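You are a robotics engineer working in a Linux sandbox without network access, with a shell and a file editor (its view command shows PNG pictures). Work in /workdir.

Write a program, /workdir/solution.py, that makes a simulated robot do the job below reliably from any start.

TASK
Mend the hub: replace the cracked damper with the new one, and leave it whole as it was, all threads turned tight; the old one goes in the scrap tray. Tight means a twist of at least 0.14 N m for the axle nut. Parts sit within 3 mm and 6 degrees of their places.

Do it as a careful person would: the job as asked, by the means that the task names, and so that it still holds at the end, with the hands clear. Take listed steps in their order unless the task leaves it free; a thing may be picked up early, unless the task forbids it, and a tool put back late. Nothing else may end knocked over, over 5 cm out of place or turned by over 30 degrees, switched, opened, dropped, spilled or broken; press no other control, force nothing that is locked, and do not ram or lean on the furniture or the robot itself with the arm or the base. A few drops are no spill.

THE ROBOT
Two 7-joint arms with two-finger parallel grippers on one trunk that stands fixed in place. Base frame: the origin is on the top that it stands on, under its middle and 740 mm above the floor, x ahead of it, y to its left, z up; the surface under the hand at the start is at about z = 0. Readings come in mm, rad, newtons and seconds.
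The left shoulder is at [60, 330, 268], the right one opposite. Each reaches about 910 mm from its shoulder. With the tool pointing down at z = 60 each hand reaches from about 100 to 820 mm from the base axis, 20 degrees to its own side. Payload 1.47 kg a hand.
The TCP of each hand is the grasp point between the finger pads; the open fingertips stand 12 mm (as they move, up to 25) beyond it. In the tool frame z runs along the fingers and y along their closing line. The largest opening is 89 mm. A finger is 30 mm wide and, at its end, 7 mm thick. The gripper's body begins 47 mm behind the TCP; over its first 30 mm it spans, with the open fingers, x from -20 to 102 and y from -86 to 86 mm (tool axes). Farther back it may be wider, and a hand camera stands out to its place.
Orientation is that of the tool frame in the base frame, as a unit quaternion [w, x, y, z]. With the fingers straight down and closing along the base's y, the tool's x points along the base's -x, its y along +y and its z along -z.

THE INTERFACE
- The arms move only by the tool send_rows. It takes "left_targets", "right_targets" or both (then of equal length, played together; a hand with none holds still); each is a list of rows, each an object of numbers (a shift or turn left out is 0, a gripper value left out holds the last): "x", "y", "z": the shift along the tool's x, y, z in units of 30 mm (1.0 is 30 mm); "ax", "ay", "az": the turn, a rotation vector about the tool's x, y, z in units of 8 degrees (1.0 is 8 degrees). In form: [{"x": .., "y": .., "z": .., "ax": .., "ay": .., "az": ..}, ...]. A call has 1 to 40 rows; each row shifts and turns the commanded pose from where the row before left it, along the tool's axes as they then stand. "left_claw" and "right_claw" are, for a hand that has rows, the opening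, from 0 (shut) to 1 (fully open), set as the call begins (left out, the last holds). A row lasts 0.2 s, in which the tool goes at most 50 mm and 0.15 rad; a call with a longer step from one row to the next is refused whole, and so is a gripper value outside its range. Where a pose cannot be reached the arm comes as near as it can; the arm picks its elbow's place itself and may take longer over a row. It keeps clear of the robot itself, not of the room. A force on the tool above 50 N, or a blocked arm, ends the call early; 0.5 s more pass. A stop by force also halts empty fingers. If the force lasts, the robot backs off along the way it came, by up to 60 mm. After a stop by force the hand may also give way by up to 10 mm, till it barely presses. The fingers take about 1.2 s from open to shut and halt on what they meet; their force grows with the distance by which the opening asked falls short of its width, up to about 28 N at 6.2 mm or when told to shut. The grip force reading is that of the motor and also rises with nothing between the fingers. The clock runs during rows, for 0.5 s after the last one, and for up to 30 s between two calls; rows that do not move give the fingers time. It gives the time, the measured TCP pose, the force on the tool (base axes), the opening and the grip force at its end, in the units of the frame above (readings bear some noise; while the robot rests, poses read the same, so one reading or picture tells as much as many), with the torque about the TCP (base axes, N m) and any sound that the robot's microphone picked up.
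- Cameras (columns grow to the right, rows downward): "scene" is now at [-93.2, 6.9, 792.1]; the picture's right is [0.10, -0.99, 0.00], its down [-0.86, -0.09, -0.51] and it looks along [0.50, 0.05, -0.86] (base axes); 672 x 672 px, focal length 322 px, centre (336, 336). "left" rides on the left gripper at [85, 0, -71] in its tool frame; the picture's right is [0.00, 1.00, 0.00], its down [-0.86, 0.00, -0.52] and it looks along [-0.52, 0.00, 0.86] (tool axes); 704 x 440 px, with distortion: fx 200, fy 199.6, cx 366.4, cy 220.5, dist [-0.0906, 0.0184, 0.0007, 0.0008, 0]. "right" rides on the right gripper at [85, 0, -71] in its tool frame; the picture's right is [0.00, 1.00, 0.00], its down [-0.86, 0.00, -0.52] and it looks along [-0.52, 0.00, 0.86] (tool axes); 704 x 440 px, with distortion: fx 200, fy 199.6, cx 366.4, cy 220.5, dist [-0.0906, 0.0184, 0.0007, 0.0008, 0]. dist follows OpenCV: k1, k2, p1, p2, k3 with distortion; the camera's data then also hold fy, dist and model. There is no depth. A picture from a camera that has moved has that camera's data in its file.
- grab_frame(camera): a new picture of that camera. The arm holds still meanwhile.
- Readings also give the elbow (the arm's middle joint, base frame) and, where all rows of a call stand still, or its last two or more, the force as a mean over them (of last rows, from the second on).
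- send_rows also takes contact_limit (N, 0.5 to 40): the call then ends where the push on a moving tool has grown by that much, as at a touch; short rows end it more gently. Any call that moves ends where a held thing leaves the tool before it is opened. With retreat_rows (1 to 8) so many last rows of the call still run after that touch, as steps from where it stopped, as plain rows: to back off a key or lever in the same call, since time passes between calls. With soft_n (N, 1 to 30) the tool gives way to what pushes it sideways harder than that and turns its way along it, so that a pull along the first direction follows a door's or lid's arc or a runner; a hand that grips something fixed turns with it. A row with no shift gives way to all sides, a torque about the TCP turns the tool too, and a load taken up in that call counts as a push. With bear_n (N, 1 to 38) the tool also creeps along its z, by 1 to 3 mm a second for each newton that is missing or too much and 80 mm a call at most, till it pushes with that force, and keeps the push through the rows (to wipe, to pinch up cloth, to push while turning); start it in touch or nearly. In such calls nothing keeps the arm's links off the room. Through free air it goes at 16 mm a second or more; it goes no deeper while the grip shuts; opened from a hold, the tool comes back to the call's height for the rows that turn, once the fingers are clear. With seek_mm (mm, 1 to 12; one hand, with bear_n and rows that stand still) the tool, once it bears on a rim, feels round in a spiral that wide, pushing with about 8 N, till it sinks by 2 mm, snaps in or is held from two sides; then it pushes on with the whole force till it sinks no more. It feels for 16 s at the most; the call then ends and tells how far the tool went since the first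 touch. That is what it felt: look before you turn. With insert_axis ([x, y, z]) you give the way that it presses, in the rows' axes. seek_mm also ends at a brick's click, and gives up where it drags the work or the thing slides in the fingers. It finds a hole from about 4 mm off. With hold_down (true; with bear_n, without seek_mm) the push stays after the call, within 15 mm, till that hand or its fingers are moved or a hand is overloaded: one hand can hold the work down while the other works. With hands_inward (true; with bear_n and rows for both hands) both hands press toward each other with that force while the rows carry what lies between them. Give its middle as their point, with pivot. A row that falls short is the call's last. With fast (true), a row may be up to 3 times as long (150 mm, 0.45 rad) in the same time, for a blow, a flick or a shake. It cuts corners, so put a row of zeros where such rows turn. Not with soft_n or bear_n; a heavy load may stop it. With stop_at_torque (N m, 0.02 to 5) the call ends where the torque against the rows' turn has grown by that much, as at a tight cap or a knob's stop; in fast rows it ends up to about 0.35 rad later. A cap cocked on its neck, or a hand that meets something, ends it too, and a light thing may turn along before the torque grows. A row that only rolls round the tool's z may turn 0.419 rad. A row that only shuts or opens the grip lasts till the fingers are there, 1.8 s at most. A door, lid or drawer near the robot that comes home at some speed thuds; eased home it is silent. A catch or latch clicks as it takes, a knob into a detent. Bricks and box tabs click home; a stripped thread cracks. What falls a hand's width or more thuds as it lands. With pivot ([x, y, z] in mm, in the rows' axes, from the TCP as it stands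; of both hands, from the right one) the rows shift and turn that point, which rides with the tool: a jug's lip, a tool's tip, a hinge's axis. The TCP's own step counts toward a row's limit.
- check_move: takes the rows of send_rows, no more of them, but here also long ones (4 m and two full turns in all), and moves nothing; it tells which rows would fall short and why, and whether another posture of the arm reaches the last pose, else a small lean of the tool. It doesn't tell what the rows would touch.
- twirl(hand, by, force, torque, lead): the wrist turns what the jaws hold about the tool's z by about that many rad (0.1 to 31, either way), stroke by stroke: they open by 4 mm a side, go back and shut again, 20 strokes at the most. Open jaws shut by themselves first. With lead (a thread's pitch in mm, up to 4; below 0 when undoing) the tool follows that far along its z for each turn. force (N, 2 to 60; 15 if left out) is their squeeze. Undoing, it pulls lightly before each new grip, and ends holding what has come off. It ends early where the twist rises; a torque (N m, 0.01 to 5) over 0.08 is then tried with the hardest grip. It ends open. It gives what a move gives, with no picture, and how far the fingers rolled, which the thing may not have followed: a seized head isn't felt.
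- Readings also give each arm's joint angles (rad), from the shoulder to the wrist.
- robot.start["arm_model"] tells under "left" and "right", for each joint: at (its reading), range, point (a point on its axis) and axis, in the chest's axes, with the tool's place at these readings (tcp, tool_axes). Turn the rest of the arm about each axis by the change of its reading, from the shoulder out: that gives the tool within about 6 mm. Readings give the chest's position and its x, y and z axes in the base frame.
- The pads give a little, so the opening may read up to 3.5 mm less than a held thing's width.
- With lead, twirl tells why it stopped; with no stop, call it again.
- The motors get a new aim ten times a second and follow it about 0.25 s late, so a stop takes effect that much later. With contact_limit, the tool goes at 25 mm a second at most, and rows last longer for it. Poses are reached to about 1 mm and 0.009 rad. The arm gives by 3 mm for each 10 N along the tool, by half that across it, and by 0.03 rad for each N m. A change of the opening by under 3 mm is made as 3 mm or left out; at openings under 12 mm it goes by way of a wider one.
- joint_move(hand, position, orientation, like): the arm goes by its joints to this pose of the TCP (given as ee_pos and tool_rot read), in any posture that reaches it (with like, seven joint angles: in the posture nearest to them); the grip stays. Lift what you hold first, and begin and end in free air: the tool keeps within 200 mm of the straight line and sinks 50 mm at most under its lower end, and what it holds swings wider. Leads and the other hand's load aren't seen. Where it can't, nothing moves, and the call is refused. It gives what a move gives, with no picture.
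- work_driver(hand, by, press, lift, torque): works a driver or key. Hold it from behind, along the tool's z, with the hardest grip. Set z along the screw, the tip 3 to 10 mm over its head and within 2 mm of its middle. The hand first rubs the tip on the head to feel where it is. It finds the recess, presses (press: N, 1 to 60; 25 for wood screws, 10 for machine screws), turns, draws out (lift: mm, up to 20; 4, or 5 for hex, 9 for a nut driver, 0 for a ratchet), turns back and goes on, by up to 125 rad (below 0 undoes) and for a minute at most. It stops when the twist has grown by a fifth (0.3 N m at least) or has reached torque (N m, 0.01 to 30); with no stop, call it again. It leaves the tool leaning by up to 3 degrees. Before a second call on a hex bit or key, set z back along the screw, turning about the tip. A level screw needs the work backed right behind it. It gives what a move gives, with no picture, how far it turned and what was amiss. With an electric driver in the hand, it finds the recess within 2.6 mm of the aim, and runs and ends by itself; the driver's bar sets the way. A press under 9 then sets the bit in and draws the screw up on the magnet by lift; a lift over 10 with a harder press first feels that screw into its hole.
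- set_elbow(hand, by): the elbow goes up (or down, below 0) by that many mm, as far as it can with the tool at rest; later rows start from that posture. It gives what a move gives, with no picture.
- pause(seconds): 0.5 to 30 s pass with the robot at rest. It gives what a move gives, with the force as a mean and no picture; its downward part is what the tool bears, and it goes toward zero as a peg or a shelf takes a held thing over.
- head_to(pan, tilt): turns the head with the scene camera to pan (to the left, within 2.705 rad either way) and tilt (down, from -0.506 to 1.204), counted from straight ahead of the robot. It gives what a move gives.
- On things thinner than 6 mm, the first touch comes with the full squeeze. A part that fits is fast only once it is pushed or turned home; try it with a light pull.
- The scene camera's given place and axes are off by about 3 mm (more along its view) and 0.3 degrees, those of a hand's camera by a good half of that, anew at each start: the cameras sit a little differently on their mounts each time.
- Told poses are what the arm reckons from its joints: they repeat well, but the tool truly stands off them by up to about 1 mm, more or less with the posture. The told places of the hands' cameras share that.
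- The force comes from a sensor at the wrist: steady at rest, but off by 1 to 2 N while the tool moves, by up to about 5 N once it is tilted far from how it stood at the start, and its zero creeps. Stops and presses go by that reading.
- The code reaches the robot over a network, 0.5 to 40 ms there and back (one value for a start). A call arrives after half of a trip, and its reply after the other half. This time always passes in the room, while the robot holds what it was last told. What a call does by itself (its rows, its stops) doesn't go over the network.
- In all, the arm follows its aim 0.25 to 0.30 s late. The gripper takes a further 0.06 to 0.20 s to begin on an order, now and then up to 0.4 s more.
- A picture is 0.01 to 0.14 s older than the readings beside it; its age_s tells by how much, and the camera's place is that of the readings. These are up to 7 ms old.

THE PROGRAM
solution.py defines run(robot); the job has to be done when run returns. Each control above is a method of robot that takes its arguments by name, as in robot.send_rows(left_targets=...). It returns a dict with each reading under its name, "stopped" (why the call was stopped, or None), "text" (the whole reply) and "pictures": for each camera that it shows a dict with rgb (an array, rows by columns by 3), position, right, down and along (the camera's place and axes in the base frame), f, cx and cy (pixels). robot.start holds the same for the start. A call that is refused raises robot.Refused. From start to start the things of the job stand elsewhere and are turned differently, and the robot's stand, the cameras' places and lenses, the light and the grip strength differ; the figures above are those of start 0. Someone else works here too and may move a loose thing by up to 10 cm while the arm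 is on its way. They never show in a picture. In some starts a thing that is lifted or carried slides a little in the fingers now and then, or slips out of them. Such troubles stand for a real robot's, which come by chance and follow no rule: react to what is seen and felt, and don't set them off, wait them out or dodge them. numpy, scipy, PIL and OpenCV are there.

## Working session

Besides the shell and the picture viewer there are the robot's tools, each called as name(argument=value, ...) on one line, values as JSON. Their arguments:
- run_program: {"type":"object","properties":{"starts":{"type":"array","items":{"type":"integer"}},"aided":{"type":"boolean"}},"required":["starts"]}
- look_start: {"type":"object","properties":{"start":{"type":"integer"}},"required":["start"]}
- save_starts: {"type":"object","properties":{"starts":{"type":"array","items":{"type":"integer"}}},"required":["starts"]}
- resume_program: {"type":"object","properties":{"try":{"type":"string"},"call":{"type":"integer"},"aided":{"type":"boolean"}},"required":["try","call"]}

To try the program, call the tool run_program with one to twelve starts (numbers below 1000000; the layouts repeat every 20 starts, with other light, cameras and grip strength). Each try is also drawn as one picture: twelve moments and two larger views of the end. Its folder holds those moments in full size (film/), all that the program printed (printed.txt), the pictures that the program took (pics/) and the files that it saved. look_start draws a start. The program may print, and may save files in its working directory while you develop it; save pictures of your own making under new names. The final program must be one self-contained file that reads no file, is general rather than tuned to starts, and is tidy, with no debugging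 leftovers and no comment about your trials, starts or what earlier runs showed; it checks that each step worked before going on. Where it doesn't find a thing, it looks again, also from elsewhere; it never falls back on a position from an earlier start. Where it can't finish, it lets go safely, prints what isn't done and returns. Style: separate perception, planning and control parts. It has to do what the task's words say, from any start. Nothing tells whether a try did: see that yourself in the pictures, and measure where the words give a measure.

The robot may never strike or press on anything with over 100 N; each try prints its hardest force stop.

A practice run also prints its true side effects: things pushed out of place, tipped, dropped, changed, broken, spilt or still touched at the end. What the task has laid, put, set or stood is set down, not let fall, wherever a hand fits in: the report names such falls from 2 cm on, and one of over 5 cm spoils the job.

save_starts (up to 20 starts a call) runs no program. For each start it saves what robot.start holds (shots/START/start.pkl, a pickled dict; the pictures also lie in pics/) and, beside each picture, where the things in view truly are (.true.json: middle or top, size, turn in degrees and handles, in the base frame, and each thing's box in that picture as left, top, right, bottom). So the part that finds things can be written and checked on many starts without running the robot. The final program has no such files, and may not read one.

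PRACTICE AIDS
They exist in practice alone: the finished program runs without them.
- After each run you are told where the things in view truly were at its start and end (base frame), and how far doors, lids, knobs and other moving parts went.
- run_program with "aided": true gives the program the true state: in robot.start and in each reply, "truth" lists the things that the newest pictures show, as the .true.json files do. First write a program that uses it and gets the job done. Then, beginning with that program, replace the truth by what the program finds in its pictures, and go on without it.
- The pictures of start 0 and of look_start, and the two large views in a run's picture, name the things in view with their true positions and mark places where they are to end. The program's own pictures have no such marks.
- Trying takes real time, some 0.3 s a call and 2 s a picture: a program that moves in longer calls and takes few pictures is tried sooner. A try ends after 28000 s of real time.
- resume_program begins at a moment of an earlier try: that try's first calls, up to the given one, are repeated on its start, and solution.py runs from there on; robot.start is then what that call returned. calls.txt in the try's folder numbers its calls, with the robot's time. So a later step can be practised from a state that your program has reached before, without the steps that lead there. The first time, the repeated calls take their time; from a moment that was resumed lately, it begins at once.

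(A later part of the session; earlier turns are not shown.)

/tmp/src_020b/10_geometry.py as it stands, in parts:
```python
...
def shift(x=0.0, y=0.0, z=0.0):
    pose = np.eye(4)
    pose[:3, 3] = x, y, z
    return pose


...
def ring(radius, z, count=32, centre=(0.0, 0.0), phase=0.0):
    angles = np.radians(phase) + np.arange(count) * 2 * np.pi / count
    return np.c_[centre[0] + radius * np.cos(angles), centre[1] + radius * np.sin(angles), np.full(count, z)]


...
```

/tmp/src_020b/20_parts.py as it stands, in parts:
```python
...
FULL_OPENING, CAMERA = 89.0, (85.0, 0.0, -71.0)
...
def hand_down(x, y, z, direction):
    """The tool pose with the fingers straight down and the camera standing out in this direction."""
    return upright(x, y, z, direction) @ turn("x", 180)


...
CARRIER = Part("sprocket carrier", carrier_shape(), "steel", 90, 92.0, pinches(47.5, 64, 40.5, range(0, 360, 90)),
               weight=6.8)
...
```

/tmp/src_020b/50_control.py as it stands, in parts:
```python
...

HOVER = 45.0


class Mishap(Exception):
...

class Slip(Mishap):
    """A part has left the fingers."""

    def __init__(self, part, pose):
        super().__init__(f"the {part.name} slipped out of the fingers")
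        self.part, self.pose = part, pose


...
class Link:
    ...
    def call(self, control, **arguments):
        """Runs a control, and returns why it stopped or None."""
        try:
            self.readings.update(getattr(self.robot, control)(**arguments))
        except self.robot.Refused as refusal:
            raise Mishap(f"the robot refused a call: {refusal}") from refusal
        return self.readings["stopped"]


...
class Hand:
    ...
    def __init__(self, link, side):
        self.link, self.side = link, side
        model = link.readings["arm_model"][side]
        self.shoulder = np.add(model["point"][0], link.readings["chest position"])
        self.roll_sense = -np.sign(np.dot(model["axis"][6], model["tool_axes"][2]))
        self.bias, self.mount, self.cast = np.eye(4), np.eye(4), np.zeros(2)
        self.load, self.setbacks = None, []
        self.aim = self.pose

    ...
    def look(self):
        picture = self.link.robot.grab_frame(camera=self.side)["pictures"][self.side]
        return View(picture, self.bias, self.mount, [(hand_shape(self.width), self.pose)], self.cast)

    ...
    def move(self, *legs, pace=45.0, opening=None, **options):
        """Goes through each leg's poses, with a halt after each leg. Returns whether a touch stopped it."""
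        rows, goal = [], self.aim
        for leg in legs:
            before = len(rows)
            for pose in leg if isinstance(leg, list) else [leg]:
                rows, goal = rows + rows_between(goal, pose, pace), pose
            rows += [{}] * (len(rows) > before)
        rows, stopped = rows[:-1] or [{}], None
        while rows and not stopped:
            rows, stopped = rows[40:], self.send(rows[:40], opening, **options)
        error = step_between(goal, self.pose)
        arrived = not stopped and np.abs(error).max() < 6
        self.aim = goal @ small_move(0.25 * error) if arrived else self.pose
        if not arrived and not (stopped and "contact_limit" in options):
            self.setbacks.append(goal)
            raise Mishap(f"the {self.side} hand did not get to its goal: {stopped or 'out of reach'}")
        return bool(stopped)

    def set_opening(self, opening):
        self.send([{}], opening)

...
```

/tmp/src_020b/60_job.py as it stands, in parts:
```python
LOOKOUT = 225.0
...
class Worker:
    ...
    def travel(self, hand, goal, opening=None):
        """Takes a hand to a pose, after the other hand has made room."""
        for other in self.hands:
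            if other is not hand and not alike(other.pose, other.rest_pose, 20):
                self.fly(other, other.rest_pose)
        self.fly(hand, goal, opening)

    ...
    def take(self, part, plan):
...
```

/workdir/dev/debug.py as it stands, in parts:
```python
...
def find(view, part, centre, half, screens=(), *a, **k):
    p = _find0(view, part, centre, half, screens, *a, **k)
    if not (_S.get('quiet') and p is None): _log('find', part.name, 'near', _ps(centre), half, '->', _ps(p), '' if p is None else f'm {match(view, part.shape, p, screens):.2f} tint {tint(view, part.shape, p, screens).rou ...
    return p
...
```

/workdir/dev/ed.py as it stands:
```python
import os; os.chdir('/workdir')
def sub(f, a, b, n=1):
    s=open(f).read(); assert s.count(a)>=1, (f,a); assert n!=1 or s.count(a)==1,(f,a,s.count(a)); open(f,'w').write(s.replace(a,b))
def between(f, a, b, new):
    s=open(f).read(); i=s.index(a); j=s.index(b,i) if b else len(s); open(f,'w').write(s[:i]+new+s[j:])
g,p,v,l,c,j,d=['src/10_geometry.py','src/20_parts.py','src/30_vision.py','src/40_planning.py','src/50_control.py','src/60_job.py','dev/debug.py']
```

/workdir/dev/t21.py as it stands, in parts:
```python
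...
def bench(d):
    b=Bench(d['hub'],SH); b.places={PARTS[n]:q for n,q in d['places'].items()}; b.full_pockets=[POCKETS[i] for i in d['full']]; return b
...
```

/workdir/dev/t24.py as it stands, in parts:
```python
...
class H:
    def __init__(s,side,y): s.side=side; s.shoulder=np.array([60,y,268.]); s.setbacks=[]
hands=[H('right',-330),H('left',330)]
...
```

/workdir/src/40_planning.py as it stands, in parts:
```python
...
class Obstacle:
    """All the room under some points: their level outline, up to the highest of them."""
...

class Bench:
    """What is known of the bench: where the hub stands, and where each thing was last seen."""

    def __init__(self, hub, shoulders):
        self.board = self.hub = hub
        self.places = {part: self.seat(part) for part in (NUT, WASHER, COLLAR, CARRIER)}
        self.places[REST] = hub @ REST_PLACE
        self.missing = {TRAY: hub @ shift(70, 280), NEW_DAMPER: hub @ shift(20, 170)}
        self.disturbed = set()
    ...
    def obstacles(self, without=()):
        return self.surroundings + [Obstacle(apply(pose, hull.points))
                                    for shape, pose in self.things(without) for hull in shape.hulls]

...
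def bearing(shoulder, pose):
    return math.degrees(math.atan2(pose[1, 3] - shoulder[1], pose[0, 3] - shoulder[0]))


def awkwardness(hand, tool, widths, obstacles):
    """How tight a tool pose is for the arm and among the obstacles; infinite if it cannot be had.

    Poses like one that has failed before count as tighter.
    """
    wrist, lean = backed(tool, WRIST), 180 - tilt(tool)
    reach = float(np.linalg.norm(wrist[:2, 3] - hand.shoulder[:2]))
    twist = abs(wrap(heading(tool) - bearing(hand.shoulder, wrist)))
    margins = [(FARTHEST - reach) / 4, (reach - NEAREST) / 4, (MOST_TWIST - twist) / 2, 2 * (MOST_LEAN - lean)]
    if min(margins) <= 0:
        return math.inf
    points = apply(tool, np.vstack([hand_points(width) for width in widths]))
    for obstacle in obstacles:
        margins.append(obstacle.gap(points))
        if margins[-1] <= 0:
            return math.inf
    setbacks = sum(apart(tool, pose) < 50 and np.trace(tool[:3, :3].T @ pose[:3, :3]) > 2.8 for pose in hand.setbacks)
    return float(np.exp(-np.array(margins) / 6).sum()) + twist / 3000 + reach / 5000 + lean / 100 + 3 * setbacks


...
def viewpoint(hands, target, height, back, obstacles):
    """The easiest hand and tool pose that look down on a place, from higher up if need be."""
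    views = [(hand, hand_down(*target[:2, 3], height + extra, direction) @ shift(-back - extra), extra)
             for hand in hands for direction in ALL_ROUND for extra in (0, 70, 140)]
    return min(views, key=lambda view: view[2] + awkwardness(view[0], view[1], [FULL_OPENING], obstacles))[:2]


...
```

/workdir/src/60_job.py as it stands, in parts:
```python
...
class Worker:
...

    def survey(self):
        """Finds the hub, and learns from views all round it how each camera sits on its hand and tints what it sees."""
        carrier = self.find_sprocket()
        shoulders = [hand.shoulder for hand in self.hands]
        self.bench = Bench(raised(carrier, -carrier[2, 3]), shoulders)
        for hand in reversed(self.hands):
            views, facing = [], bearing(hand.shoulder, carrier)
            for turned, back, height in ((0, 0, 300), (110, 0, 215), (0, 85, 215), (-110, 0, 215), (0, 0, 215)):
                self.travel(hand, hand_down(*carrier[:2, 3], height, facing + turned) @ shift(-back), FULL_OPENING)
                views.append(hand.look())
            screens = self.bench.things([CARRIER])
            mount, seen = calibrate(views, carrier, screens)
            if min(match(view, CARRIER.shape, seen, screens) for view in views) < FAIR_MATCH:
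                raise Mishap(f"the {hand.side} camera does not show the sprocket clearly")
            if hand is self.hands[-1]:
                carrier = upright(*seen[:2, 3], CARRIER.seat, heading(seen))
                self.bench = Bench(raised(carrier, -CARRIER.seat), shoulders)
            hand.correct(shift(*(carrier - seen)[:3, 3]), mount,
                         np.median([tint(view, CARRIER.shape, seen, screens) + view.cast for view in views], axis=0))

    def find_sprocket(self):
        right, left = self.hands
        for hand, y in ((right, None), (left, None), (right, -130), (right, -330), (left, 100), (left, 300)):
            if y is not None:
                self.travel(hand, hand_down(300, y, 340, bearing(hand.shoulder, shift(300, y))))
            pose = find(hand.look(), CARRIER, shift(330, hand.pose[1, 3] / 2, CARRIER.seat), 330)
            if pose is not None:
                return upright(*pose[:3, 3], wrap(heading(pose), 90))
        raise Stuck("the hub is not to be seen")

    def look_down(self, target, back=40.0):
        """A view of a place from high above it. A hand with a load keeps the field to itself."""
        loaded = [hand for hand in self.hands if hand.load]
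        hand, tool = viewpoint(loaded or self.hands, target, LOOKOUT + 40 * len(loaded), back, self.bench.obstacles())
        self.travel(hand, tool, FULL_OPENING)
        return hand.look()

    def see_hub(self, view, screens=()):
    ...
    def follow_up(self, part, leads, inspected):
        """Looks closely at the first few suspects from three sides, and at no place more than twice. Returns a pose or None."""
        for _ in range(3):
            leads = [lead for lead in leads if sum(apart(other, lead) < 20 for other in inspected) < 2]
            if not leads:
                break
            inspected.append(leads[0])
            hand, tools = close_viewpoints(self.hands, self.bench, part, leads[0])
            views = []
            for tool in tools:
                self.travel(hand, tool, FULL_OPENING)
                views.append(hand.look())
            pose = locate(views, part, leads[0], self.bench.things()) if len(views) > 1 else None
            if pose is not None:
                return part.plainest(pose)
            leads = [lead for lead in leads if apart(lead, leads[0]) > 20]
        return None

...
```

```bash
cd /workdir; grep -n "= hand.move\|if hand.move\|= self.move\|not hand.move" src/*.py; python3 - <<'E'
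exec(open('/workdir/dev/ed.py').read())
sub(c,'HOVER = 45.0\n','HOVER = 45.0\nOUT_OF_REACH = "out of reach"\n')
sub(c,'''class Slip(Mishap):''','''class Unreachable(Mishap):
    """An arm has stopped short of a pose that it cannot take."""


class Slip(Mishap):''')
sub(c,'''        return self.readings["stopped"]
''','''        return self.readings["stopped"] or (OUT_OF_REACH if OUT_OF_REACH in self.readings["text"] else None)
''')
sub(c,'''with a halt after each leg. Returns whether a touch stopped it."""''','''with a halt after each leg. With a contact limit a touch may end the move."""''')
between(c,'        if not arrived and not (stopped and "contact_limit"','    def set_opening','''        if stopped == OUT_OF_REACH or not (arrived or stopped and "contact_limit" in options):
            self.setbacks.append(goal)
            trouble = Unreachable if stopped == OUT_OF_REACH else Mishap
            raise trouble(f"the {self.side} hand did not get to its goal: {stopped or 'it fell short'}")

''')
sub(c,'''        self.roll_sense =''','''        self.neighbour = opposite_shoulder(self.shoulder)
        self.roll_sense =''')
sub(l,'''class Bench:''','''def opposite_shoulder(shoulder):
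    """The room that the other arm's shoulder claims while that arm rests."""
    return Obstacle(ring(105, 345, centre=(shoulder[0] + 15, math.copysign(45, shoulder[1]) - shoulder[1])))


class Bench:''')
sub(l,'''    for obstacle in obstacles:
        margins.append(''','''    for obstacle in [hand.neighbour, *obstacles]:
        margins.append(''')
sub(j,'''    def survey(self):''','''    def look_from(self, hand, tool):
        """A view from a tool pose, or from as near to it as the arm gets."""
        with suppress(Unreachable):
            self.travel(hand, tool, FULL_OPENING)
        return hand.look()

    def survey(self):''')
sub(j,'''            views, facing = [], bearing(hand.shoulder, carrier)
            for turned, back, height in ((0, 0, 300), (110, 0, 215), (0, 85, 215), (-110, 0, 215), (0, 0, 215)):
                self.travel(hand, hand_down(*carrier[:2, 3], height, facing + turned) @ shift(-back), FULL_OPENING)
                views.append(hand.look())
''','''            facing = bearing(hand.shoulder, carrier)
            views = [self.look_from(hand, hand_down(*carrier[:2, 3], height, facing + turned) @ shift(-back))
                     for turned, back, height in ((0, 0, 300), (110, 0, 215), (0, 85, 215), (-110, 0, 215), (0, 0, 215))]
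''')
sub(j,'''            if y is not None:
                self.travel(hand, hand_down(300, y, 340, bearing(hand.shoulder, shift(300, y))))
            pose = find(hand.look(), CARRIER,''','''            view = hand.look() if y is None else self.look_from(hand, hand_down(300, y, 340, bearing(hand.shoulder, shift(300, y))))
            pose = find(view, CARRIER,''')
sub(j,'''        hand, tool = viewpoint(loaded or self.hands, target, LOOKOUT + 40 * len(loaded), back, self.bench.obstacles())
        self.travel(hand, tool, FULL_OPENING)
        return hand.look()
''','''        return self.look_from(*viewpoint(loaded or self.hands, target, LOOKOUT + 40 * len(loaded), back, self.bench.obstacles()))
''')
sub(j,'''            views = []
            for tool in tools:
                self.travel(hand, tool, FULL_OPENING)
                views.append(hand.look())
''','''            views = [self.look_from(hand, tool) for tool in tools]
''')
sub('dev/t24.py',"s.setbacks=[]","s.setbacks=[]; s.neighbour=opposite_shoulder(s.shoulder)")
E
sed -n '/def move/,/def set_opening/p' src/50_control.py; sh dev/build.sh dev/debug.py dev/drop.py
```

```text
    def move(self, *legs, pace=45.0, opening=None, **options):
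        """Goes through each leg's poses, with a halt after each leg. With a contact limit a touch may end the move."""
        rows, goal = [], self.aim
        for leg in legs:
            before = len(rows)
            for pose in leg if isinstance(leg, list) else [leg]:
                rows, goal = rows + rows_between(goal, pose, pace), pose
            rows += [{}] * (len(rows) > before)
        rows, stopped = rows[:-1] or [{}], None
        while rows and not stopped:
            rows, stopped = rows[40:], self.send(rows[:40], opening, **options)
        error = step_between(goal, self.pose)
        arrived = not stopped and np.abs(error).max() < 6
        self.aim = goal @ small_move(0.25 * error) if arrived else self.pose
        if stopped == OUT_OF_REACH or not (arrived or stopped and "contact_limit" in options):
            self.setbacks.append(goal)
            trouble = Unreachable if stopped == OUT_OF_REACH else Mishap
            raise trouble(f"the {self.side} hand did not get to its goal: {stopped or 'it fell short'}")

    def set_opening(self, opening):
1720 solution.py
```

run_program(starts=[24,39,40,41,42,43,44,45], aided=true)

```text
start 24: the program ran to its end; ended at 1095 s after 319 calls; force stops 0; side effects: none; picture: runs/023_start24/film.png
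truly, at the start (base frame, mm): damper middle [169.0, -70.0, 24.0], turned 136.0 degrees; sprocket carrier middle [234.0, -205.0, 119.0], turned -90.0 degrees; axle collar middle [234.0, -205.0, 156.0], turned -90.0 degrees; axle washer middle [234.0, -205.0, 166.0], turned -90.0 degrees; axle nut middle [234.0, -205.0, 174.0], turned -90.0 degrees; scrap tray top [322.0, 125.0, 16.0], turned -90.0 degrees; scrap tray middle [322.0, 125.0, 26.0], turned -90.0 degrees; wheel hub middle [234.0, -205.0, 98.0], turned -90.0 degrees; hub leaflet middle [577.0, -513.0, 133.0], turned -91.0 degrees; hub board middle [302.0, -205.0, 10.0], turned -90.0 degrees
truly, at the end (base frame, mm): damper middle [192.0, -226.0, 117.0], turned -138.0 degrees; damper middle [263.0, -234.0, 100.0], turned -46.0 degrees; damper middle [262.0, -177.0, 100.0], turned 45.0 degrees; damper middle [206.0, -177.0, 100.0], turned 134.0 degrees; sprocket carrier middle [287.0, -393.0, 40.0], turned -90.0 degrees; axle collar middle [393.0, -189.0, 21.0], turned -142.0 degrees; axle washer middle [280.0, -535.0, 20.0], turned -120.0 degrees; axle nut middle [396.0, -248.0, 19.0], turned 60.0 degrees; cracked damper middle [323.0, 125.0, 28.0], turned -90.0 degrees; scrap tray top [322.0, 125.0, 16.0], turned -90.0 degrees; blue work t-shirt middle [268.0, 343.0, 43.0], its own corners (two of the hem, then the upper outer ends) [[385.0, 309.0, 2.0], [315.0, 450.0, 2.0], [264.0, 421.0, 9.0], [293.0, 301.0, 1.0]], the middle of its top edge [201.0, 447.0, 5.0], 12% lying open; hub leaflet middle [577.0, -513.0, 133.0], turned -91.0 degrees; wheel hub middle [234.0, -205.0, 98.0], turned -90.0 degrees; red bullet plug middle [102.0, 566.0, 6.0], turned 180.0 degrees; hub board middle [302.0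, -205.0, 10.0], turned -90.0 degrees
Mishap: the collar slipped out of the fingers.
Mishap: the sprocket carrier slipped out of the fingers.
Mishap: the new damper slipped out of the fingers.
Mishap: the new damper slipped out of the fingers.
Mishap: the right hand did not get to its goal: out of reach.
Mishap: the left hand did not get to its goal: out of reach.
Mishap: the left hand did not get to its goal: out of reach.
Mishap: the right hand did not get to its goal: out of reach.
Mishap: the left hand did not get to its goal: out of reach.
Stopped: too many mishaps. Not done: fit the new damper; refit the sprocket carrier; refit the collar; refit the washer; refit and tighten the axle nut; check that the cracked damper is still in the tray; take the hands away.

start 39: the program ran to its end; ended at 803 s after 225 calls; force stops 0; side effects: none; picture: runs/023_start39/film.png
truly, at the start (base frame, mm): damper middle [371.0, 31.0, 24.0], turned 135.0 degrees; sprocket carrier middle [284.0, -105.0, 119.0], turned -90.0 degrees; axle collar middle [284.0, -105.0, 156.0], turned -90.0 degrees; axle washer middle [284.0, -105.0, 166.0], turned -90.0 degrees; axle nut middle [284.0, -105.0, 174.0], turned -90.0 degrees; scrap tray top [372.0, 225.0, 16.0], turned -90.0 degrees; scrap tray middle [372.0, 225.0, 26.0], turned -90.0 degrees; wheel hub middle [284.0, -105.0, 98.0], turned -90.0 degrees; hub board middle [352.0, -105.0, 10.0], turned -90.0 degrees
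truly, at the end (base frame, mm): damper middle [371.0, 31.0, 24.0], turned 135.0 degrees; damper middle [312.0, -133.0, 100.0], turned -45.0 degrees; damper middle [312.0, -77.0, 100.0], turned 45.0 degrees; damper middle [256.0, -77.0, 100.0], turned 135.0 degrees; sprocket carrier middle [339.0, -293.0, 40.0], turned -90.0 degrees; axle collar middle [444.0, -89.0, 21.0], turned -99.0 degrees; axle washer middle [332.0, -434.0, 20.0], turned -121.0 degrees; axle nut middle [446.0, -147.0, 19.0], turned 60.0 degrees; cracked damper middle [236.0, 79.0, 29.0], turned 9.0 degrees; scrap tray top [372.0, 225.0, 16.0], turned -90.0 degrees; scrap tray middle [372.0, 225.0, 26.0], turned -90.0 degrees; blue work t-shirt middle [318.0, 443.0, 43.0], its own corners (two of the hem, then the upper outer ends) [[434.0, 409.0, 2.0], [364.0, 551.0, 2.0], [314.0, 521.0, 9.0], [343.0, 401.0, 1.0]], the middle of its top edge [251.0, 547.0, 5.0], 12% lying open; hub leaflet middle [627.0, -457.0, 133.0], turned -93.0 degrees
Mishap: the cracked damper slipped out of the fingers.
Mishap: the left hand did not get to its goal: out of reach.
Mishap: the left hand did not get to its goal: out of reach.
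Mishap: the left hand did not get to its goal: out of reach.
Mishap: the right hand did not get to its goal: out of reach.
Mishap: the left hand did not get to its goal: out of reach.
Mishap: the left hand did not get to its goal: out of reach.
Stopped: too many mishaps. Not done: put the cracked damper in the tray; fit the new damper; refit the sprocket carrier; refit the collar; refit the washer; refit and tighten the axle nut; check that the cracked damper is still in the tray; take the hands away.
Mishap: the left hand did not get to its goal: out of reach.
Mishap: the left hand did not get to its goal: out of reach.
Mishap: the left hand did not get to its goal: out of reach.

start 40: the program ran to its end; ended at 1229 s after 355 calls; force stops 0; side effects: none; picture: runs/023_start40/film.png
truly, at the start (base frame, mm): damper middle [343.0, 78.0, 24.0], turned -132.0 degrees; damper middle [256.0, -77.0, 100.0], turned 135.0 degrees; sprocket carrier middle [284.0, -105.0, 119.0], turned -90.0 degrees; axle collar middle [284.0, -105.0, 156.0], turned -90.0 degrees; axle washer middle [284.0, -105.0, 166.0], turned -90.0 degrees; axle nut middle [284.0, -105.0, 174.0], turned -90.0 degrees; scrap tray top [372.0, 225.0, 16.0], turned -90.0 degrees; wheel hub middle [284.0, -105.0, 98.0], turned -90.0 degrees; hub board middle [352.0, -105.0, 10.0], turned -90.0 degrees; scrap tray middle [372.0, 225.0, 26.0], turned -90.0 degrees; hub leaflet middle [642.0, -336.0, 133.0], turned -91.0 degrees
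truly, at the end (base frame, mm): damper middle [273.0, -139.0, 120.0], turned -125.0 degrees; damper middle [313.0, -133.0, 100.0], turned -45.0 degrees; damper middle [312.0, -77.0, 100.0], turned 45.0 degrees; damper middle [256.0, -76.0, 100.0], turned 135.0 degrees; sprocket carrier middle [338.0, -293.0, 40.0], turned -90.0 degrees; axle collar middle [443.0, -88.0, 21.0], turned -121.0 degrees; axle washer middle [332.0, -435.0, 20.0], turned -120.0 degrees; axle nut middle [444.0, -147.0, 19.0], turned 1.0 degrees; cracked damper middle [372.0, 227.0, 28.0], turned 91.0 degrees; scrap tray top [372.0, 225.0, 16.0], turned -90.0 degrees; blue work t-shirt middle [318.0, 443.0, 43.0], its own corners (two of the hem, then the upper outer ends) [[434.0, 409.0, 2.0], [364.0, 551.0, 2.0], [314.0, 521.0, 9.0], [343.0, 401.0, 1.0]], the middle of its top edge [251.0, 547.0, 5.0], 12% lying open; scrap tray middle [372.0, 225.0, 26.0], turned -90.0 degrees; hub leaflet middle [642.0, -336.0, 133.0], turned -91.0 degrees
Mishap: the axle nut slipped out of the fingers.
Mishap: the cracked damper slipped out of the fingers.
Mishap: the new damper slipped out of the fingers.
Mishap: the new damper slipped out of the fingers.
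Mishap: the left hand did not get to its goal: out of reach.
Mishap: the left hand did not get to its goal: out of reach.
Mishap: the left hand did not get to its goal: out of reach.
Mishap: the left hand did not get to its goal: out of reach.
Mishap: the left hand did not get to its goal: out of reach.
Stopped: too many mishaps. Not done: fit the new damper; refit the sprocket carrier; refit the collar; refit the washer; refit and tighten the axle nut; check that the cracked damper is still in the tray; take the hands away.
Mishap: the left hand did not get to its goal: out of reach.
Mishap: the left hand did not get to its goal: out of reach.

start 41: the program ran to its end; ended at 146 s after 96 calls; force stops 0; side effects: none; picture: runs/023_start41/film.png
truly, at the start (base frame, mm): damper middle [152.0, -55.0, 24.0], turned -8.0 degrees; damper middle [262.0, -177.0, 100.0], turned 45.0 degrees; damper middle [206.0, -177.0, 100.0], turned 135.0 degrees; sprocket carrier middle [234.0, -205.0, 119.0], turned -90.0 degrees; axle collar middle [234.0, -205.0, 156.0], turned -90.0 degrees; axle washer middle [234.0, -205.0, 166.0], turned -90.0 degrees; axle nut middle [234.0, -205.0, 174.0], turned -90.0 degrees; cracked damper middle [206.0, -233.0, 100.0], turned -135.0 degrees; scrap tray top [322.0, 125.0, 16.0], turned -90.0 degrees; wheel hub middle [234.0, -205.0, 98.0], turned -90.0 degrees; hub board middle [302.0, -205.0, 10.0], turned -90.0 degrees; scrap tray middle [322.0, 125.0, 26.0], turned -90.0 degrees; hub leaflet middle [585.0, -516.0, 133.0], turned -89.0 degrees
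truly, at the end (base frame, mm): damper middle [152.0, -55.0, 24.0], turned -8.0 degrees; damper middle [262.0, -177.0, 100.0], turned 45.0 degrees; damper middle [206.0, -177.0, 100.0], turned 135.0 degrees; sprocket carrier middle [234.0, -205.0, 119.0], turned -90.0 degrees; axle collar middle [234.0, -205.0, 156.0], turned -90.0 degrees; axle washer middle [234.0, -205.0, 166.0], turned -90.0 degrees; axle nut middle [234.0, -205.0, 174.0], turned -90.0 degrees; cracked damper middle [206.0, -233.0, 100.0], turned -135.0 degrees; scrap tray top [322.0, 125.0, 16.0], turned -90.0 degrees; blue work t-shirt middle [268.0, 343.0, 43.0], its own corners (two of the hem, then the upper outer ends) [[385.0, 309.0, 2.0], [315.0, 450.0, 2.0], [264.0, 421.0, 9.0], [293.0, 301.0, 1.0]], the middle of its top edge [201.0, 447.0, 5.0], 12% lying open; hub leaflet middle [585.0, -516.0, 133.0], turned -89.0 degrees; wheel hub middle [234.0, -205.0, 98.0], turned -90.0 degrees; red bullet plug middle [102.0, 566.0, 6.0], turned 180.0 degrees; hub board middle [302.0, -205.0, 10.0], turned -90.0 degrees
Mishap: the left camera does not show the sprocket clearly.
Mishap: the left camera does not show the sprocket clearly.
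Mishap: the left camera does not show the sprocket clearly.
Mishap: the left camera does not show the sprocket clearly.
Mishap: the left camera does not show the sprocket clearly.
Mishap: the left camera does not show the sprocket clearly.
Mishap: the left camera does not show the sprocket clearly.
Stopped: too many mishaps. Not done: find the hub; take off the axle nut; take off the washer; take off the collar; take off the sprocket carrier; find the cracked damper; put the cracked damper in the tray; fit the new damper; refit the sprocket carrier; refit the collar; refit the washer; refit and tighten the axle nut; check that the cracked damper is still in the tray; take the hands away.
Mishap: the left hand did not get to its goal: it fell short.

start 42: the program ran to its end; ended at 836 s after 285 calls; force stops 0; side effects: none; picture: runs/023_start42/film.png
truly, at the start (base frame, mm): damper middle [241.0, -15.0, 24.0], turned -30.0 degrees; damper middle [256.0, -177.0, 100.0], turned 135.0 degrees; sprocket carrier middle [284.0, -205.0, 119.0], turned -90.0 degrees; axle collar middle [284.0, -205.0, 156.0], turned -90.0 degrees; axle washer middle [284.0, -205.0, 166.0], turned -90.0 degrees; axle nut middle [284.0, -205.0, 174.0], turned -90.0 degrees; scrap tray top [372.0, 125.0, 16.0], turned -90.0 degrees; wheel hub middle [284.0, -205.0, 98.0], turned -90.0 degrees; hub board middle [352.0, -205.0, 10.0], turned -90.0 degrees; scrap tray middle [372.0, 125.0, 26.0], turned -90.0 degrees; hub leaflet middle [631.0, -403.0, 133.0], turned -93.0 degrees
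truly, at the end (base frame, mm): damper middle [312.0, -177.0, 100.0], turned 45.0 degrees; damper middle [255.0, -177.0, 100.0], turned 135.0 degrees; sprocket carrier middle [284.0, -206.0, 119.0], turned -90.0 degrees; axle collar middle [285.0, -205.0, 156.0], turned -123.0 degrees; axle washer middle [284.0, -205.0, 166.0], turned -173.0 degrees; axle nut middle [284.0, -205.0, 174.0], turned -51.0 degrees; cracked damper middle [374.0, 127.0, 28.0], turned -90.0 degrees; scrap tray top [372.0, 125.0, 16.0], turned -90.0 degrees; blue work t-shirt middle [318.0, 343.0, 43.0], its own corners (two of the hem, then the upper outer ends) [[435.0, 309.0, 2.0], [365.0, 450.0, 2.0], [314.0, 421.0, 9.0], [343.0, 301.0, 1.0]], the middle of its top edge [251.0, 447.0, 5.0], 12% lying open; red bullet plug middle [152.0, 566.0, 6.0], turned 180.0 degrees; wheel hub middle [284.0, -205.0, 98.0], turned -90.0 degrees; hub leaflet middle [631.0, -403.0, 133.0], turned -93.0 degrees; hub board middle [352.0, -205.0, 10.0], turned -90.0 degrees
Mishap: the washer slipped out of the fingers.
Mishap: the sprocket carrier slipped out of the fingers.
Mishap: the collar slipped out of the fingers.
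Mishap: the washer slipped out of the fingers.

start 43: the program ran to its end; ended at 1821 s after 544 calls; force stops 0; side effects: none; picture: runs/023_start43/film.png
truly, at the start (base frame, mm): damper middle [267.0, -70.0, 24.0], turned -116.0 degrees; damper middle [262.0, -233.0, 100.0], turned -45.0 degrees; damper middle [206.0, -177.0, 100.0], turned 135.0 degrees; sprocket carrier middle [234.0, -205.0, 119.0], turned -90.0 degrees; axle collar middle [234.0, -205.0, 156.0], turned -90.0 degrees; axle washer middle [234.0, -205.0, 166.0], turned -90.0 degrees; axle nut middle [234.0, -205.0, 174.0], turned -90.0 degrees; scrap tray top [322.0, 125.0, 16.0], turned -90.0 degrees; hub leaflet middle [580.0, -457.0, 133.0], turned -88.0 degrees; scrap tray middle [322.0, 125.0, 26.0], turned -90.0 degrees; wheel hub middle [234.0, -205.0, 98.0], turned -90.0 degrees; hub board middle [302.0, -205.0, 10.0], turned -90.0 degrees
truly, at the end (base frame, mm): damper middle [262.0, -177.0, 100.0], turned 46.0 degrees; damper middle [205.0, -177.0, 100.0], turned 136.0 degrees; sprocket carrier middle [234.0, -206.0, 119.0], turned -89.0 degrees; axle collar middle [234.0, -205.0, 156.0], turned -84.0 degrees; axle washer middle [234.0, -206.0, 166.0], turned -88.0 degrees; axle nut middle [234.0, -205.0, 174.0], turned 127.0 degrees; cracked damper middle [325.0, 125.0, 28.0], turned -90.0 degrees; scrap tray top [322.0, 125.0, 16.0], turned -90.0 degrees; blue work t-shirt middle [268.0, 343.0, 43.0], its own corners (two of the hem, then the upper outer ends) [[385.0, 309.0, 2.0], [314.0, 451.0, 2.0], [264.0, 421.0, 9.0], [293.0, 301.0, 1.0]], the middle of its top edge [201.0, 447.0, 5.0], 12% lying open; hub leaflet middle [580.0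, -457.0, 133.0], turned -88.0 degrees; wheel hub middle [234.0, -205.0, 98.0], turned -90.0 degrees; red bullet plug middle [102.0, 566.0, 6.0], turned -180.0 degrees; hub board middle [302.0, -205.0, 10.0], turned -90.0 degrees
Mishap: the washer slipped out of the fingers.
Mishap: the collar slipped out of the fingers.
Mishap: the sprocket carrier slipped out of the fingers.
Mishap: the new damper slipped out of the fingers.
Mishap: the new damper does not go into its place.
Mishap: the new damper does not go into its place.
Mishap: the washer slipped out of the fingers.
Mishap: the axle nut slipped out of the fingers.
Mishap: the nut has not come tight on its seat.

start 44: the program ran to its end; ended at 1494 s after 447 calls; force stops 0; side effects: none; picture: runs/023_start44/film.png
truly, at the start (base frame, mm): damper middle [169.0, -70.0, 24.0], turned 136.0 degrees; damper middle [262.0, -233.0, 100.0], turned -45.0 degrees; damper middle [206.0, -177.0, 100.0], turned 135.0 degrees; sprocket carrier middle [234.0, -205.0, 119.0], turned -90.0 degrees; axle collar middle [234.0, -205.0, 156.0], turned -90.0 degrees; axle washer middle [234.0, -205.0, 166.0], turned -90.0 degrees; axle nut middle [234.0, -205.0, 174.0], turned -90.0 degrees; cracked damper middle [206.0, -233.0, 100.0], turned -135.0 degrees; scrap tray top [322.0, 125.0, 16.0], turned -90.0 degrees; wheel hub middle [234.0, -205.0, 98.0], turned -90.0 degrees; hub leaflet middle [577.0, -513.0, 133.0], turned -91.0 degrees; scrap tray middle [322.0, 125.0, 26.0], turned -90.0 degrees; hub board middle [302.0, -205.0, 10.0], turned -90.0 degrees
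truly, at the end (base frame, mm): damper middle [360.0, -75.0, 24.0], turned 120.0 degrees; damper middle [263.0, -234.0, 100.0], turned -45.0 degrees; damper middle [263.0, -176.0, 100.0], turned 45.0 degrees; damper middle [206.0, -177.0, 100.0], turned 135.0 degrees; sprocket carrier middle [288.0, -394.0, 40.0], turned -90.0 degrees; axle collar middle [394.0, -188.0, 21.0], turned -38.0 degrees; axle washer middle [283.0, -535.0, 20.0], turned -120.0 degrees; axle nut middle [394.0, -247.0, 19.0], turned -60.0 degrees; cracked damper middle [322.0, 126.0, 28.0], turned 90.0 degrees; scrap tray top [322.0, 125.0, 16.0], turned -90.0 degrees; blue work t-shirt middle [268.0, 343.0, 43.0], its own corners (two of the hem, then the upper outer ends) [[385.0, 309.0, 2.0], [315.0, 450.0, 2.0], [264.0, 421.0, 9.0], [293.0, 301.0, 1.0]], the middle of its top edge [201.0, 447.0, 5.0], 12% lying open; hub leaflet middle [577.0, -513.0, 133.0], turned -91.0 degrees; wheel hub middle [234.0, -205.0, 98.0], turned -90.0 degrees; red bullet plug middle [102.0, 566.0, 6.0], turned 180.0 degrees; hub board middle [302.0, -205.0, 10.0], turned -90.0 degrees
Mishap: the axle nut slipped out of the fingers.
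Mishap: the collar slipped out of the fingers.
Mishap: the sprocket carrier slipped out of the fingers.
Mishap: the sprocket carrier slipped out of the fingers.
Mishap: the cracked damper slipped out of the fingers.
Mishap: the new damper slipped out of the fingers.
Mishap: the right hand did not get to its goal: out of reach.
Mishap: the right hand did not get to its goal: out of reach.
Mishap: the right hand did not get to its goal: out of reach.
Mishap: the right hand did not get to its goal: out of reach.
Mishap: the right hand did not get to its goal: out of reach.
Mishap: the new damper slipped out of the fingers.
Stopped: too many mishaps. Not done: fit the new damper; refit the sprocket carrier; refit the collar; refit the washer; refit and tighten the axle nut; check that the cracked damper is still in the tray; take the hands away.

start 45: the program ran to its end; ended at 864 s after 263 calls; force stops 0; side effects: none; picture: runs/023_start45/film.png
truly, at the start (base frame, mm): damper middle [267.0, -24.0, 24.0], turned -61.0 degrees; sprocket carrier middle [284.0, -155.0, 119.0], turned -90.0 degrees; axle collar middle [284.0, -155.0, 156.0], turned -90.0 degrees; axle washer middle [284.0, -155.0, 166.0], turned -90.0 degrees; axle nut middle [284.0, -155.0, 174.0], turned -90.0 degrees; scrap tray top [372.0, 175.0, 16.0], turned -90.0 degrees; wheel hub middle [284.0, -155.0, 98.0], turned -90.0 degrees; hub board middle [352.0, -155.0, 10.0], turned -90.0 degrees; scrap tray middle [372.0, 175.0, 26.0], turned -90.0 degrees
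truly, at the end (base frame, mm): damper middle [267.0, -24.0, 24.0], turned -61.0 degrees; damper middle [312.0, -183.0, 100.0], turned -45.0 degrees; damper middle [312.0, -127.0, 100.0], turned 45.0 degrees; damper middle [256.0, -127.0, 100.0], turned 135.0 degrees; sprocket carrier middle [361.0, -368.0, 40.0], turned 114.0 degrees; axle collar middle [443.0, -139.0, 21.0], turned -89.0 degrees; axle washer middle [332.0, -485.0, 20.0], turned 172.0 degrees; axle nut middle [444.0, -198.0, 19.0], turned 60.0 degrees; cracked damper middle [256.0, -183.0, 100.0], turned -135.0 degrees; scrap tray top [372.0, 175.0, 16.0], turned -90.0 degrees; blue work t-shirt middle [318.0, 393.0, 43.0], its own corners (two of the hem, then the upper outer ends) [[434.0, 359.0, 2.0], [364.0, 501.0, 2.0], [314.0, 471.0, 9.0], [343.0, 351.0, 1.0]], the middle of its top edge [251.0, 497.0, 5.0], 12% lying open; yellow bullet plug middle [224.0, 616.0, 6.0], turned -180.0 degrees; green bullet plug middle [260.0, 646.0, 6.0], turned -180.0 degrees; red bullet plug middle [152.0, 616.0, 6.0], turned -180.0 degrees; hub leaflet middle [631.0, -504.0, 133.0], turned -90.0 degrees; wheel hub middle [284.0, -155.0, 98.0], turned -90.0 degrees
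Mishap: the washer slipped out of the fingers.
Mishap: the sprocket carrier slipped out of the fingers.
Stopped: the sprocket carrier is not to be seen. Not done: take off the sprocket carrier; find the cracked damper; put the cracked damper in the tray; fit the new damper; refit the sprocket carrier; refit the collar; refit the washer; refit and tighten the axle nut; check that the cracked damper is still in the tray; take the hands away.
```

```bash
cd /workdir; head -22 runs/023_start41/log.txt | cut -c1-250; tail -12 runs/023_start41/log.txt | cut -c1-250; echo; echo 39; grep -n -E "FORCED" runs/023_start39/log.txt; sed -n '/FORCED/,$p' runs/023_start39/log.txt | cut -c1-250 | head -60
```

```text
[0] ===== find the hub
[0] look 1 right (425.1,-490.7,431.2 h179.9 t0.1)
[0] find sprocket carrier near (330.0,-245.3,92.0 h0.0 t0.0) 330 -> (228.1,-202.9,92.2 h0.2 t0.0) m 0.67 tint [0.06 0.11] TRUE 234,-205,92/119 h-90 t0
[6]    . send_ r 24  (309.4,-460.0,330.9 h0.0 t0.1) F [-0.1, 0.0, -0.1] Tz 0.0 w 88.7 j7 -0.5 elb [-59, -251, 529]  
[10]    . send_ l 14 {'left_claw': 1.0} (228.0,-202.9,299.6 h-72.4 t0.1) F [0.0, 0.0, 0.2] Tz 0.0 w 88.7 j7 0.0 elb [108, 206, 534]  
[10] look 2 left (228.0,-202.9,299.6 h-72.4 t0.1)
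[13]    . send_ l 14 {'left_claw': 1.0} (228.6,-203.1,214.7 h37.4 t0.3) F [0.0, 0.2, 0.0] Tz 0.01 w 88.7 j7 1.9 elb [97, 195, 531]  
[13] look 3 left (228.6,-203.1,214.7 h37.4 t0.3)
[17]    . send_ l 16 {'left_claw': 1.0} (202.8,-121.6,214.8 h-72.8 t0.3) F [0.1, -0.1, 0.0] Tz 0.0 w 88.7 j7 -0.0 elb [79, 274, 560]  
[17] look 4 left (202.8,-121.6,214.8 h-72.8 t0.3)
[19]    . send_ l 16 {'left_claw': 1.0} (214.0,-157.7,214.0 h-121.0 t0.1) F [-0.1, 0.1, 0.0] Tz 0.0 w 88.7 j7 -0.8 elb [94, 240, 550] STOP out of reach ['left hand out of reach, approached as far as the arm can: row 9 (row 9: the arm would meet the o
[19] look 5 left (214.0,-157.7,214.0 h-121.0 t0.1)
[22]    . send_ l 10 {'left_claw': 1.0} (225.7,-196.6,215.4 h-78.9 t0.1) F [-0.1, -0.1, 0.0] Tz 0.0 w 88.7 j7 -0.1 elb [101, 204, 534] STOP out of reach ['left hand out of reach, approached as far as the arm can: row 10 (row 10: the arm would meet th
[22] look 6 left (225.7,-196.6,215.4 h-78.9 t0.1)
[22] calib [-2.14  0.97  1.18] [ 0.11 -0.17  0.06] (230.5,-201.4,92.2 h0.1 t0.0) [-0.06, 0.65, -0.0, -0.02, -0.08] TRUE 234,-205,92/119 h-90 t0
[22] PRINT Mishap: the left camera does not show the sprocket clearly.
[24]    . send_ l 4 {'left_claw': 1.0} (228.4,-118.2,224.8 h-90.2 t0.3) F [0.0, 0.2, 0.3] Tz 0.01 w 88.7 j7 -0.4 elb [82, 272, 559]  
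[24] look 7 left (228.4,-118.2,224.8 h-90.2 t0.3)
[24] hub True (236.8,-204.2,0.0 h0.2 t0.0) m 0.75 [([234.0, -205.0], -90.0)]
[24] ===== find the hub
[24] saved state at call 14 step 0
[24] look 8 right (309.7,-460.0,331.0 h-0.1 t0.3)
[129] calib [-1.82 -0.83  0.46] [ 0.11  0.03 -0.1 ] (232.3,-200.7,92.4 h0.2 t0.0) [0.03, 0.65, 0.03, -0.07, -0.03] TRUE 234,-205,92/119 h-90 t0
[129] PRINT Mishap: the left camera does not show the sprocket clearly.
[129] PRINT Stopped: too many mishaps. Not done: find the hub; take off the axle nut; take off the washer; take off the collar; take off the sprocket carrier; find the cracked damper; put the cracked damper in the tray; fit the new damper; refit the 
[134]    . send_ l 20  (324.0,460.1,329.3 h-1.4 t0.3) F [0.4, 0.1, -0.1] Tz 0.0 w 88.7 j7 0.5 elb [-28, 587, 391]  
[134] PRINT Mishap: the left hand did not get to its goal: it fell short.
[136]    . set_e l 0 {'by': 200} (324.5,459.8,329.0 h-1.5 t0.2) F [0.3, 0.1, 0.1] Tz 0.0 w 88.7 j7 -0.5 elb [-59, 278, 536] STOP out of reach ['left hand out of reach, approached as far as the arm can: row 1']
[141]    . send_ l 14 {'left_claw': 1.0} (231.5,-114.1,223.4 h-89.6 t0.3) F [0.4, 0.3, -0.1] Tz 0.0 w 88.7 j7 -0.3 elb [95, 279, 559]  
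[141] look 49 left (231.5,-114.1,223.4 h-89.6 t0.3)
[141] hub True (236.4,-204.1,0.0 h0.1 t0.0) m 0.76 [([234.0, -205.0], -90.0)]
[145]    . send_ l 18  (309.4,461.1,330.9 h0.1 t0.4) F [0.3, -0.3, -0.1] Tz 0.0 w 88.7 j7 -0.5 elb [-69, 269, 529]  
[146]    . send_ r 2  (309.7,-460.0,330.9 h-0.2 t0.2) F [-0.3, 0.2, 0.2] Tz 0.0 w 88.7 j7 -0.5 elb [-59, -252, 529]  
[146] real seconds 127

39
163:[366] FORCED DROP cracked damper (295.3,-12.3,199.3 h-120.0 t0.1)
[366] FORCED DROP cracked damper (295.3,-12.3,199.3 h-120.0 t0.1)
[367]    . send_ r 2 {'right_claw': 0.9101123595505618} (310.9,34.6,235.7 h67.7 t0.2) F [-0.2, 0.2, -0.5] Tz 0.0 w 80.5 j7 -0.2 elb [72, -307, 565]  
[367] PRINT Mishap: the cracked damper slipped out of the fingers.
[369]    . send_ r 6 {'right_claw': 1.0} (242.9,-180.0,223.6 h60.3 t0.4) F [0.1, 0.0, -0.4] Tz -0.01 w 88.3 j7 -0.3 elb [-79, -461, 496]  
[369] look 33 right (242.0,-179.3,223.5 h60.3 t0.4)
[369] hub False (284.3,-104.9,0.0 h-0.1 t0.0) m 0.74 [([284.0, -105.0], -90.0)]
[369] ===== put the cracked damper in the tray
[369] saved state at call 112 step 6
[369] saved state at call 112 step 6
[370]    . set_e r 0 {'by': 200} (243.1,-179.5,223.9 h60.3 t0.3) F [-0.1, -0.1, -0.4] Tz -0.01 w 88.3 j7 -0.3 elb [-79, -461, 497] STOP out of reach ['right hand out of reach, approached as far as the arm can: row 1']
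[374]    . send_ r 12  (309.8,-461.0,329.1 h-0.3 t0.3) F [-0.2, 0.0, -0.4] Tz 0.0 w 88.3 j7 -0.1 elb [-104, -397, 507]  
[375]    . set_e l 0 {'by': 200} (309.9,458.9,330.6 h-0.3 t0.3) F [-0.7, 0.1, -0.3] Tz 0.01 w 88.8 j7 -0.4 elb [-80, 293, 528] STOP out of reach ['left hand out of reach, approached as far as the arm can: row 1']
[379]    . send_ l 12 {'left_claw': 1.0} (333.0,23.4,226.7 h-59.5 t0.1) F [-0.8, 0.2, -0.3] Tz 0.01 w 88.8 j7 -0.3 elb [29, 307, 563]  
[379] look 34 left (333.0,23.4,226.3 h-59.5 t0.1)
[379] suspects cracked damper 12 ['(299.8,22.0,48.3 h118.3 t17.5)'] TRUE 296,26,12/24 h125 t180 24s
[405]    . send_ l 4 {'left_claw': 1.0} (304.6,25.5,117.4 h-60.0 t0.1) F [-0.9, -0.2, -0.1] Tz 0.01 w 88.8 j7 -0.2 elb [60, 297, 564]  
[405] look 35 left (304.6,25.5,117.0 h-60.0 t0.1)
[409]    . send_ l 20 {'left_claw': 1.0} (304.4,25.5,117.0 h60.3 t0.3) F [-0.7, 0.0, 0.1] Tz 0.01 w 88.8 j7 1.8 elb [49, 287, 562]  
[409] look 36 left (304.4,25.5,116.6 h60.3 t0.3)
[418]    . send_ l 37 {'left_claw': 1.0} (304.5,24.7,117.2 h-179.7 t0.2) F [-0.7, 0.1, 0.3] Tz 0.01 w 88.8 j7 -2.3 elb [66, 301, 564]  
[418] look 37 left (304.5,24.7,116.8 h-179.7 t0.2)
[418] locate cracked damper (295.7,26.7,35.7 h125.3 t0.0) mid [295.7  26.7  23.7] up [-0. -0. -1.] tilt 180 m 0.63 TRUE 296,26,12/24 h125 t180 10s
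[418] plan (295.7,26.7,35.7 h125.3 t0.0) None
[418] plan (295.7,26.7,35.7 h125.3 t0.0) None
[418] plan (295.7,26.7,35.7 h125.3 t0.0) None
[418] plan (295.7,26.7,35.7 h125.3 t0.0) ('left', '(292.4,31.3,35.2 h-54.7 t45.0)', 70.0, 3.53)
[434]    . send_ l 25 {'left_claw': 0.9438202247191011} (275.4,57.0,67.4 h-54.5 t45.1) F [-0.7, 0.3, 0.4] Tz 0.07 w 84.0 j7 -2.5 elb [-24, 277, 549]  
[434] look 38 left (275.4,57.0,67.0 h-54.5 t45.1)
[434] find cracked damper near (295.7,26.7,35.7 h125.3 t0.0) 30 -> (296.1,25.8,36.0 h125.8 t0.0) m 0.74 tint [0.09 0.13] TRUE 296,26,12/24 h125 t180
[436]    . send_ l 1  (279.1,52.1,62.3 h-54.5 t45.0) F [-1.3, 0.1, -0.1] Tz 0.12 w 84.0 j7 -2.5 elb [-9, 270, 551]  
[436] look 39 left (279.1,52.1,61.9 h-54.5 t45.0)
[436] find cracked damper near (296.1,25.8,36.0 h125.8 t0.0) 30 -> (295.8,25.4,36.1 h125.6 t0.0) m 0.74 tint [0.09 0.14] TRUE 296,26,12/24 h125 t180
[439]    . send_ l 8 {'contact_limit': 6} (293.5,30.1,35.6 h-54.5 t44.8) F [-0.9, 0.0, 0.1] Tz 0.09 w 84.0 j7 -2.4 elb [-9, 211, 532]  
[441]    . send_ l 1 {'left_claw': 0.0} (293.6,30.3,36.5 h-54.5 t44.9) F [-2.1, 0.6, 1.6] Tz 0.12 w 69.9 j7 -2.4 elb [-8, 213, 533]  
[442]    . send_ l 3  (292.9,30.1,53.1 h-54.5 t44.9) F [-1.1, 0.1, -0.6] Tz 0.08 w 69.9 j7 -2.4 elb [-9, 233, 541]  
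[446]    . send_ l 29  (277.8,47.0,72.7 h12.2 t4.9) F [-0.9, 0.1, -0.4] Tz 0.0 w 69.9 j7 -1.9 elb [131, 209, 530] STOP out of reach ['left hand out of reach, approached as far as the arm can: row 14 (row 14: joint 3, 5 at its end (1 i']
[446] PRINT Mishap: the left hand did not get to its goal: out of reach.
[449]    . send_ l 38  (270.4,57.0,78.0 h98.3 t6.3) F [-0.7, 0.0, -0.7] Tz -0.01 w 69.9 j7 -0.4 elb [135, 197, 524] STOP out of reach ['left hand out of reach, approached as far as the arm can: row 14 (row 14: joint 3, 5 at its end (1 i']
[449] PRINT Mishap: the left hand did not get to its goal: out of reach.
[451]    . send_ l 23  (266.3,62.5,78.2 h126.7 t7.4) F [-0.5, 0.0, -0.6] Tz -0.01 w 69.9 j7 0.1 elb [136, 197, 523] STOP out of reach ['left hand out of reach, approached as far as the arm can: row 7 (row 7: joint 3, 5 at its end (1 is ']
[451] PRINT Mishap: the left hand did not get to its goal: out of reach.
[454]    . send_ l 10  (266.2,89.0,79.2 h66.9 t7.5) F [-0.9, -0.2, -0.5] Tz 0.0 w 69.9 j7 -0.9 elb [108, 231, 545]  
[455]    . send_ l 1  (266.1,89.0,68.7 h67.0 t7.5) F [-0.8, 0.4, -0.5] Tz -0.01 w 69.9 j7 -0.9 elb [110, 224, 542]  
[457]    . send_ l 11 {'contact_limit': 4.0} (265.7,88.0,44.7 h67.0 t7.4) F [-1.5, -0.3, 0.4] Tz -0.01 w 69.9 j7 -0.9 elb [115, 209, 534] STOP stopped in row 10 (left hand): the force on the tool changed by as much as was asked; the  
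[458]    . send_ l 1 {'left_claw': 0.9438202247191011} (265.7,88.0,44.6 h67.0 t7.4) F [-1.0, 0.1, -0.2] Tz -0.01 w 83.5 j7 -0.9 elb [115, 209, 534]  
[460]    . send_ l 3  (260.3,86.7,89.9 h67.0 t7.5) F [-0.8, 0.2, 0.1] Tz -0.02 w 83.5 j7 -0.9 elb [102, 236, 547]  
[468]    . send_ l 40  (302.9,403.4,329.6 h-45.0 t1.4) F [-1.1, 0.8, 0.0] Tz 0.01 w 83.5 j7 2.4 elb [31, 399, 556]  
[470]    . send_ l 6  (311.1,460.9,329.4 h0.2 t0.2) F [-0.9, 0.4, -0.4] Tz 0.0 w 83.5 j7 2.9 elb [49, 379, 561]  
[472]    . send_ r 8 {'right_claw': 1.0} (242.5,-178.7,224.8 h59.7 t0.2) F [-0.5, -0.3, -0.7] Tz -0.01 w 88.3 j7 -0.3 elb [-73, -464, 498]  
[472] look 40 right (241.6,-178.0,224.7 h59.7 t0.2)
[472] hub False (284.0,-104.8,0.0 h-0.1 t0.0) m 0.72 [([284.0, -105.0], -90.0)]
[472] ===== put the cracked damper in the tray
[472] saved state at call 142 step 6
[472] saved state at call 142 step 6
[473]    . set_e r 0 {'by': 200} (243.0,-178.6,225.4 h59.7 t0.3) F [-0.1, 0.3, -0.7] Tz 0.0 w 88.3 j7 -0.3 elb [-73, -464, 498] STOP out of reach ['right hand out of reach, approached as far as the arm can: row 1']
[476]    . send_ r 12  (309.5,-461.7,330.0 h-0.2 t0.5) F [0.1, 0.1, -0.8] Tz 0.0 w 88.3 j7 -0.1 elb [-106, -409, 502]  
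[485]    . send_ l 40 {'left_claw': 1.0} (297.8,167.0,249.1 h59.8 t0.5) F [-0.7, 0.7, -0.5] Tz 0.01 w 88.8 j7 -0.6 elb [240, 435, 481]  
[488]    . send_ l 12 {'left_claw': 1.0} (293.3,77.9,224.7 h-30.0 t0.4) F [-0.5, 0.3, 0.0] Tz 0.0 w 88.8 j7 -1.9 elb [278, 353, 469]  
[488] look 41 left (293.3,77.9,224.3 h-30.0 t0.4)
[488] suspects cracked damper 14 ['(265.6,75.1,34.9 h-102.6 t5.1)'] TRUE 265,75,12/24 h-102 t180 37s
```

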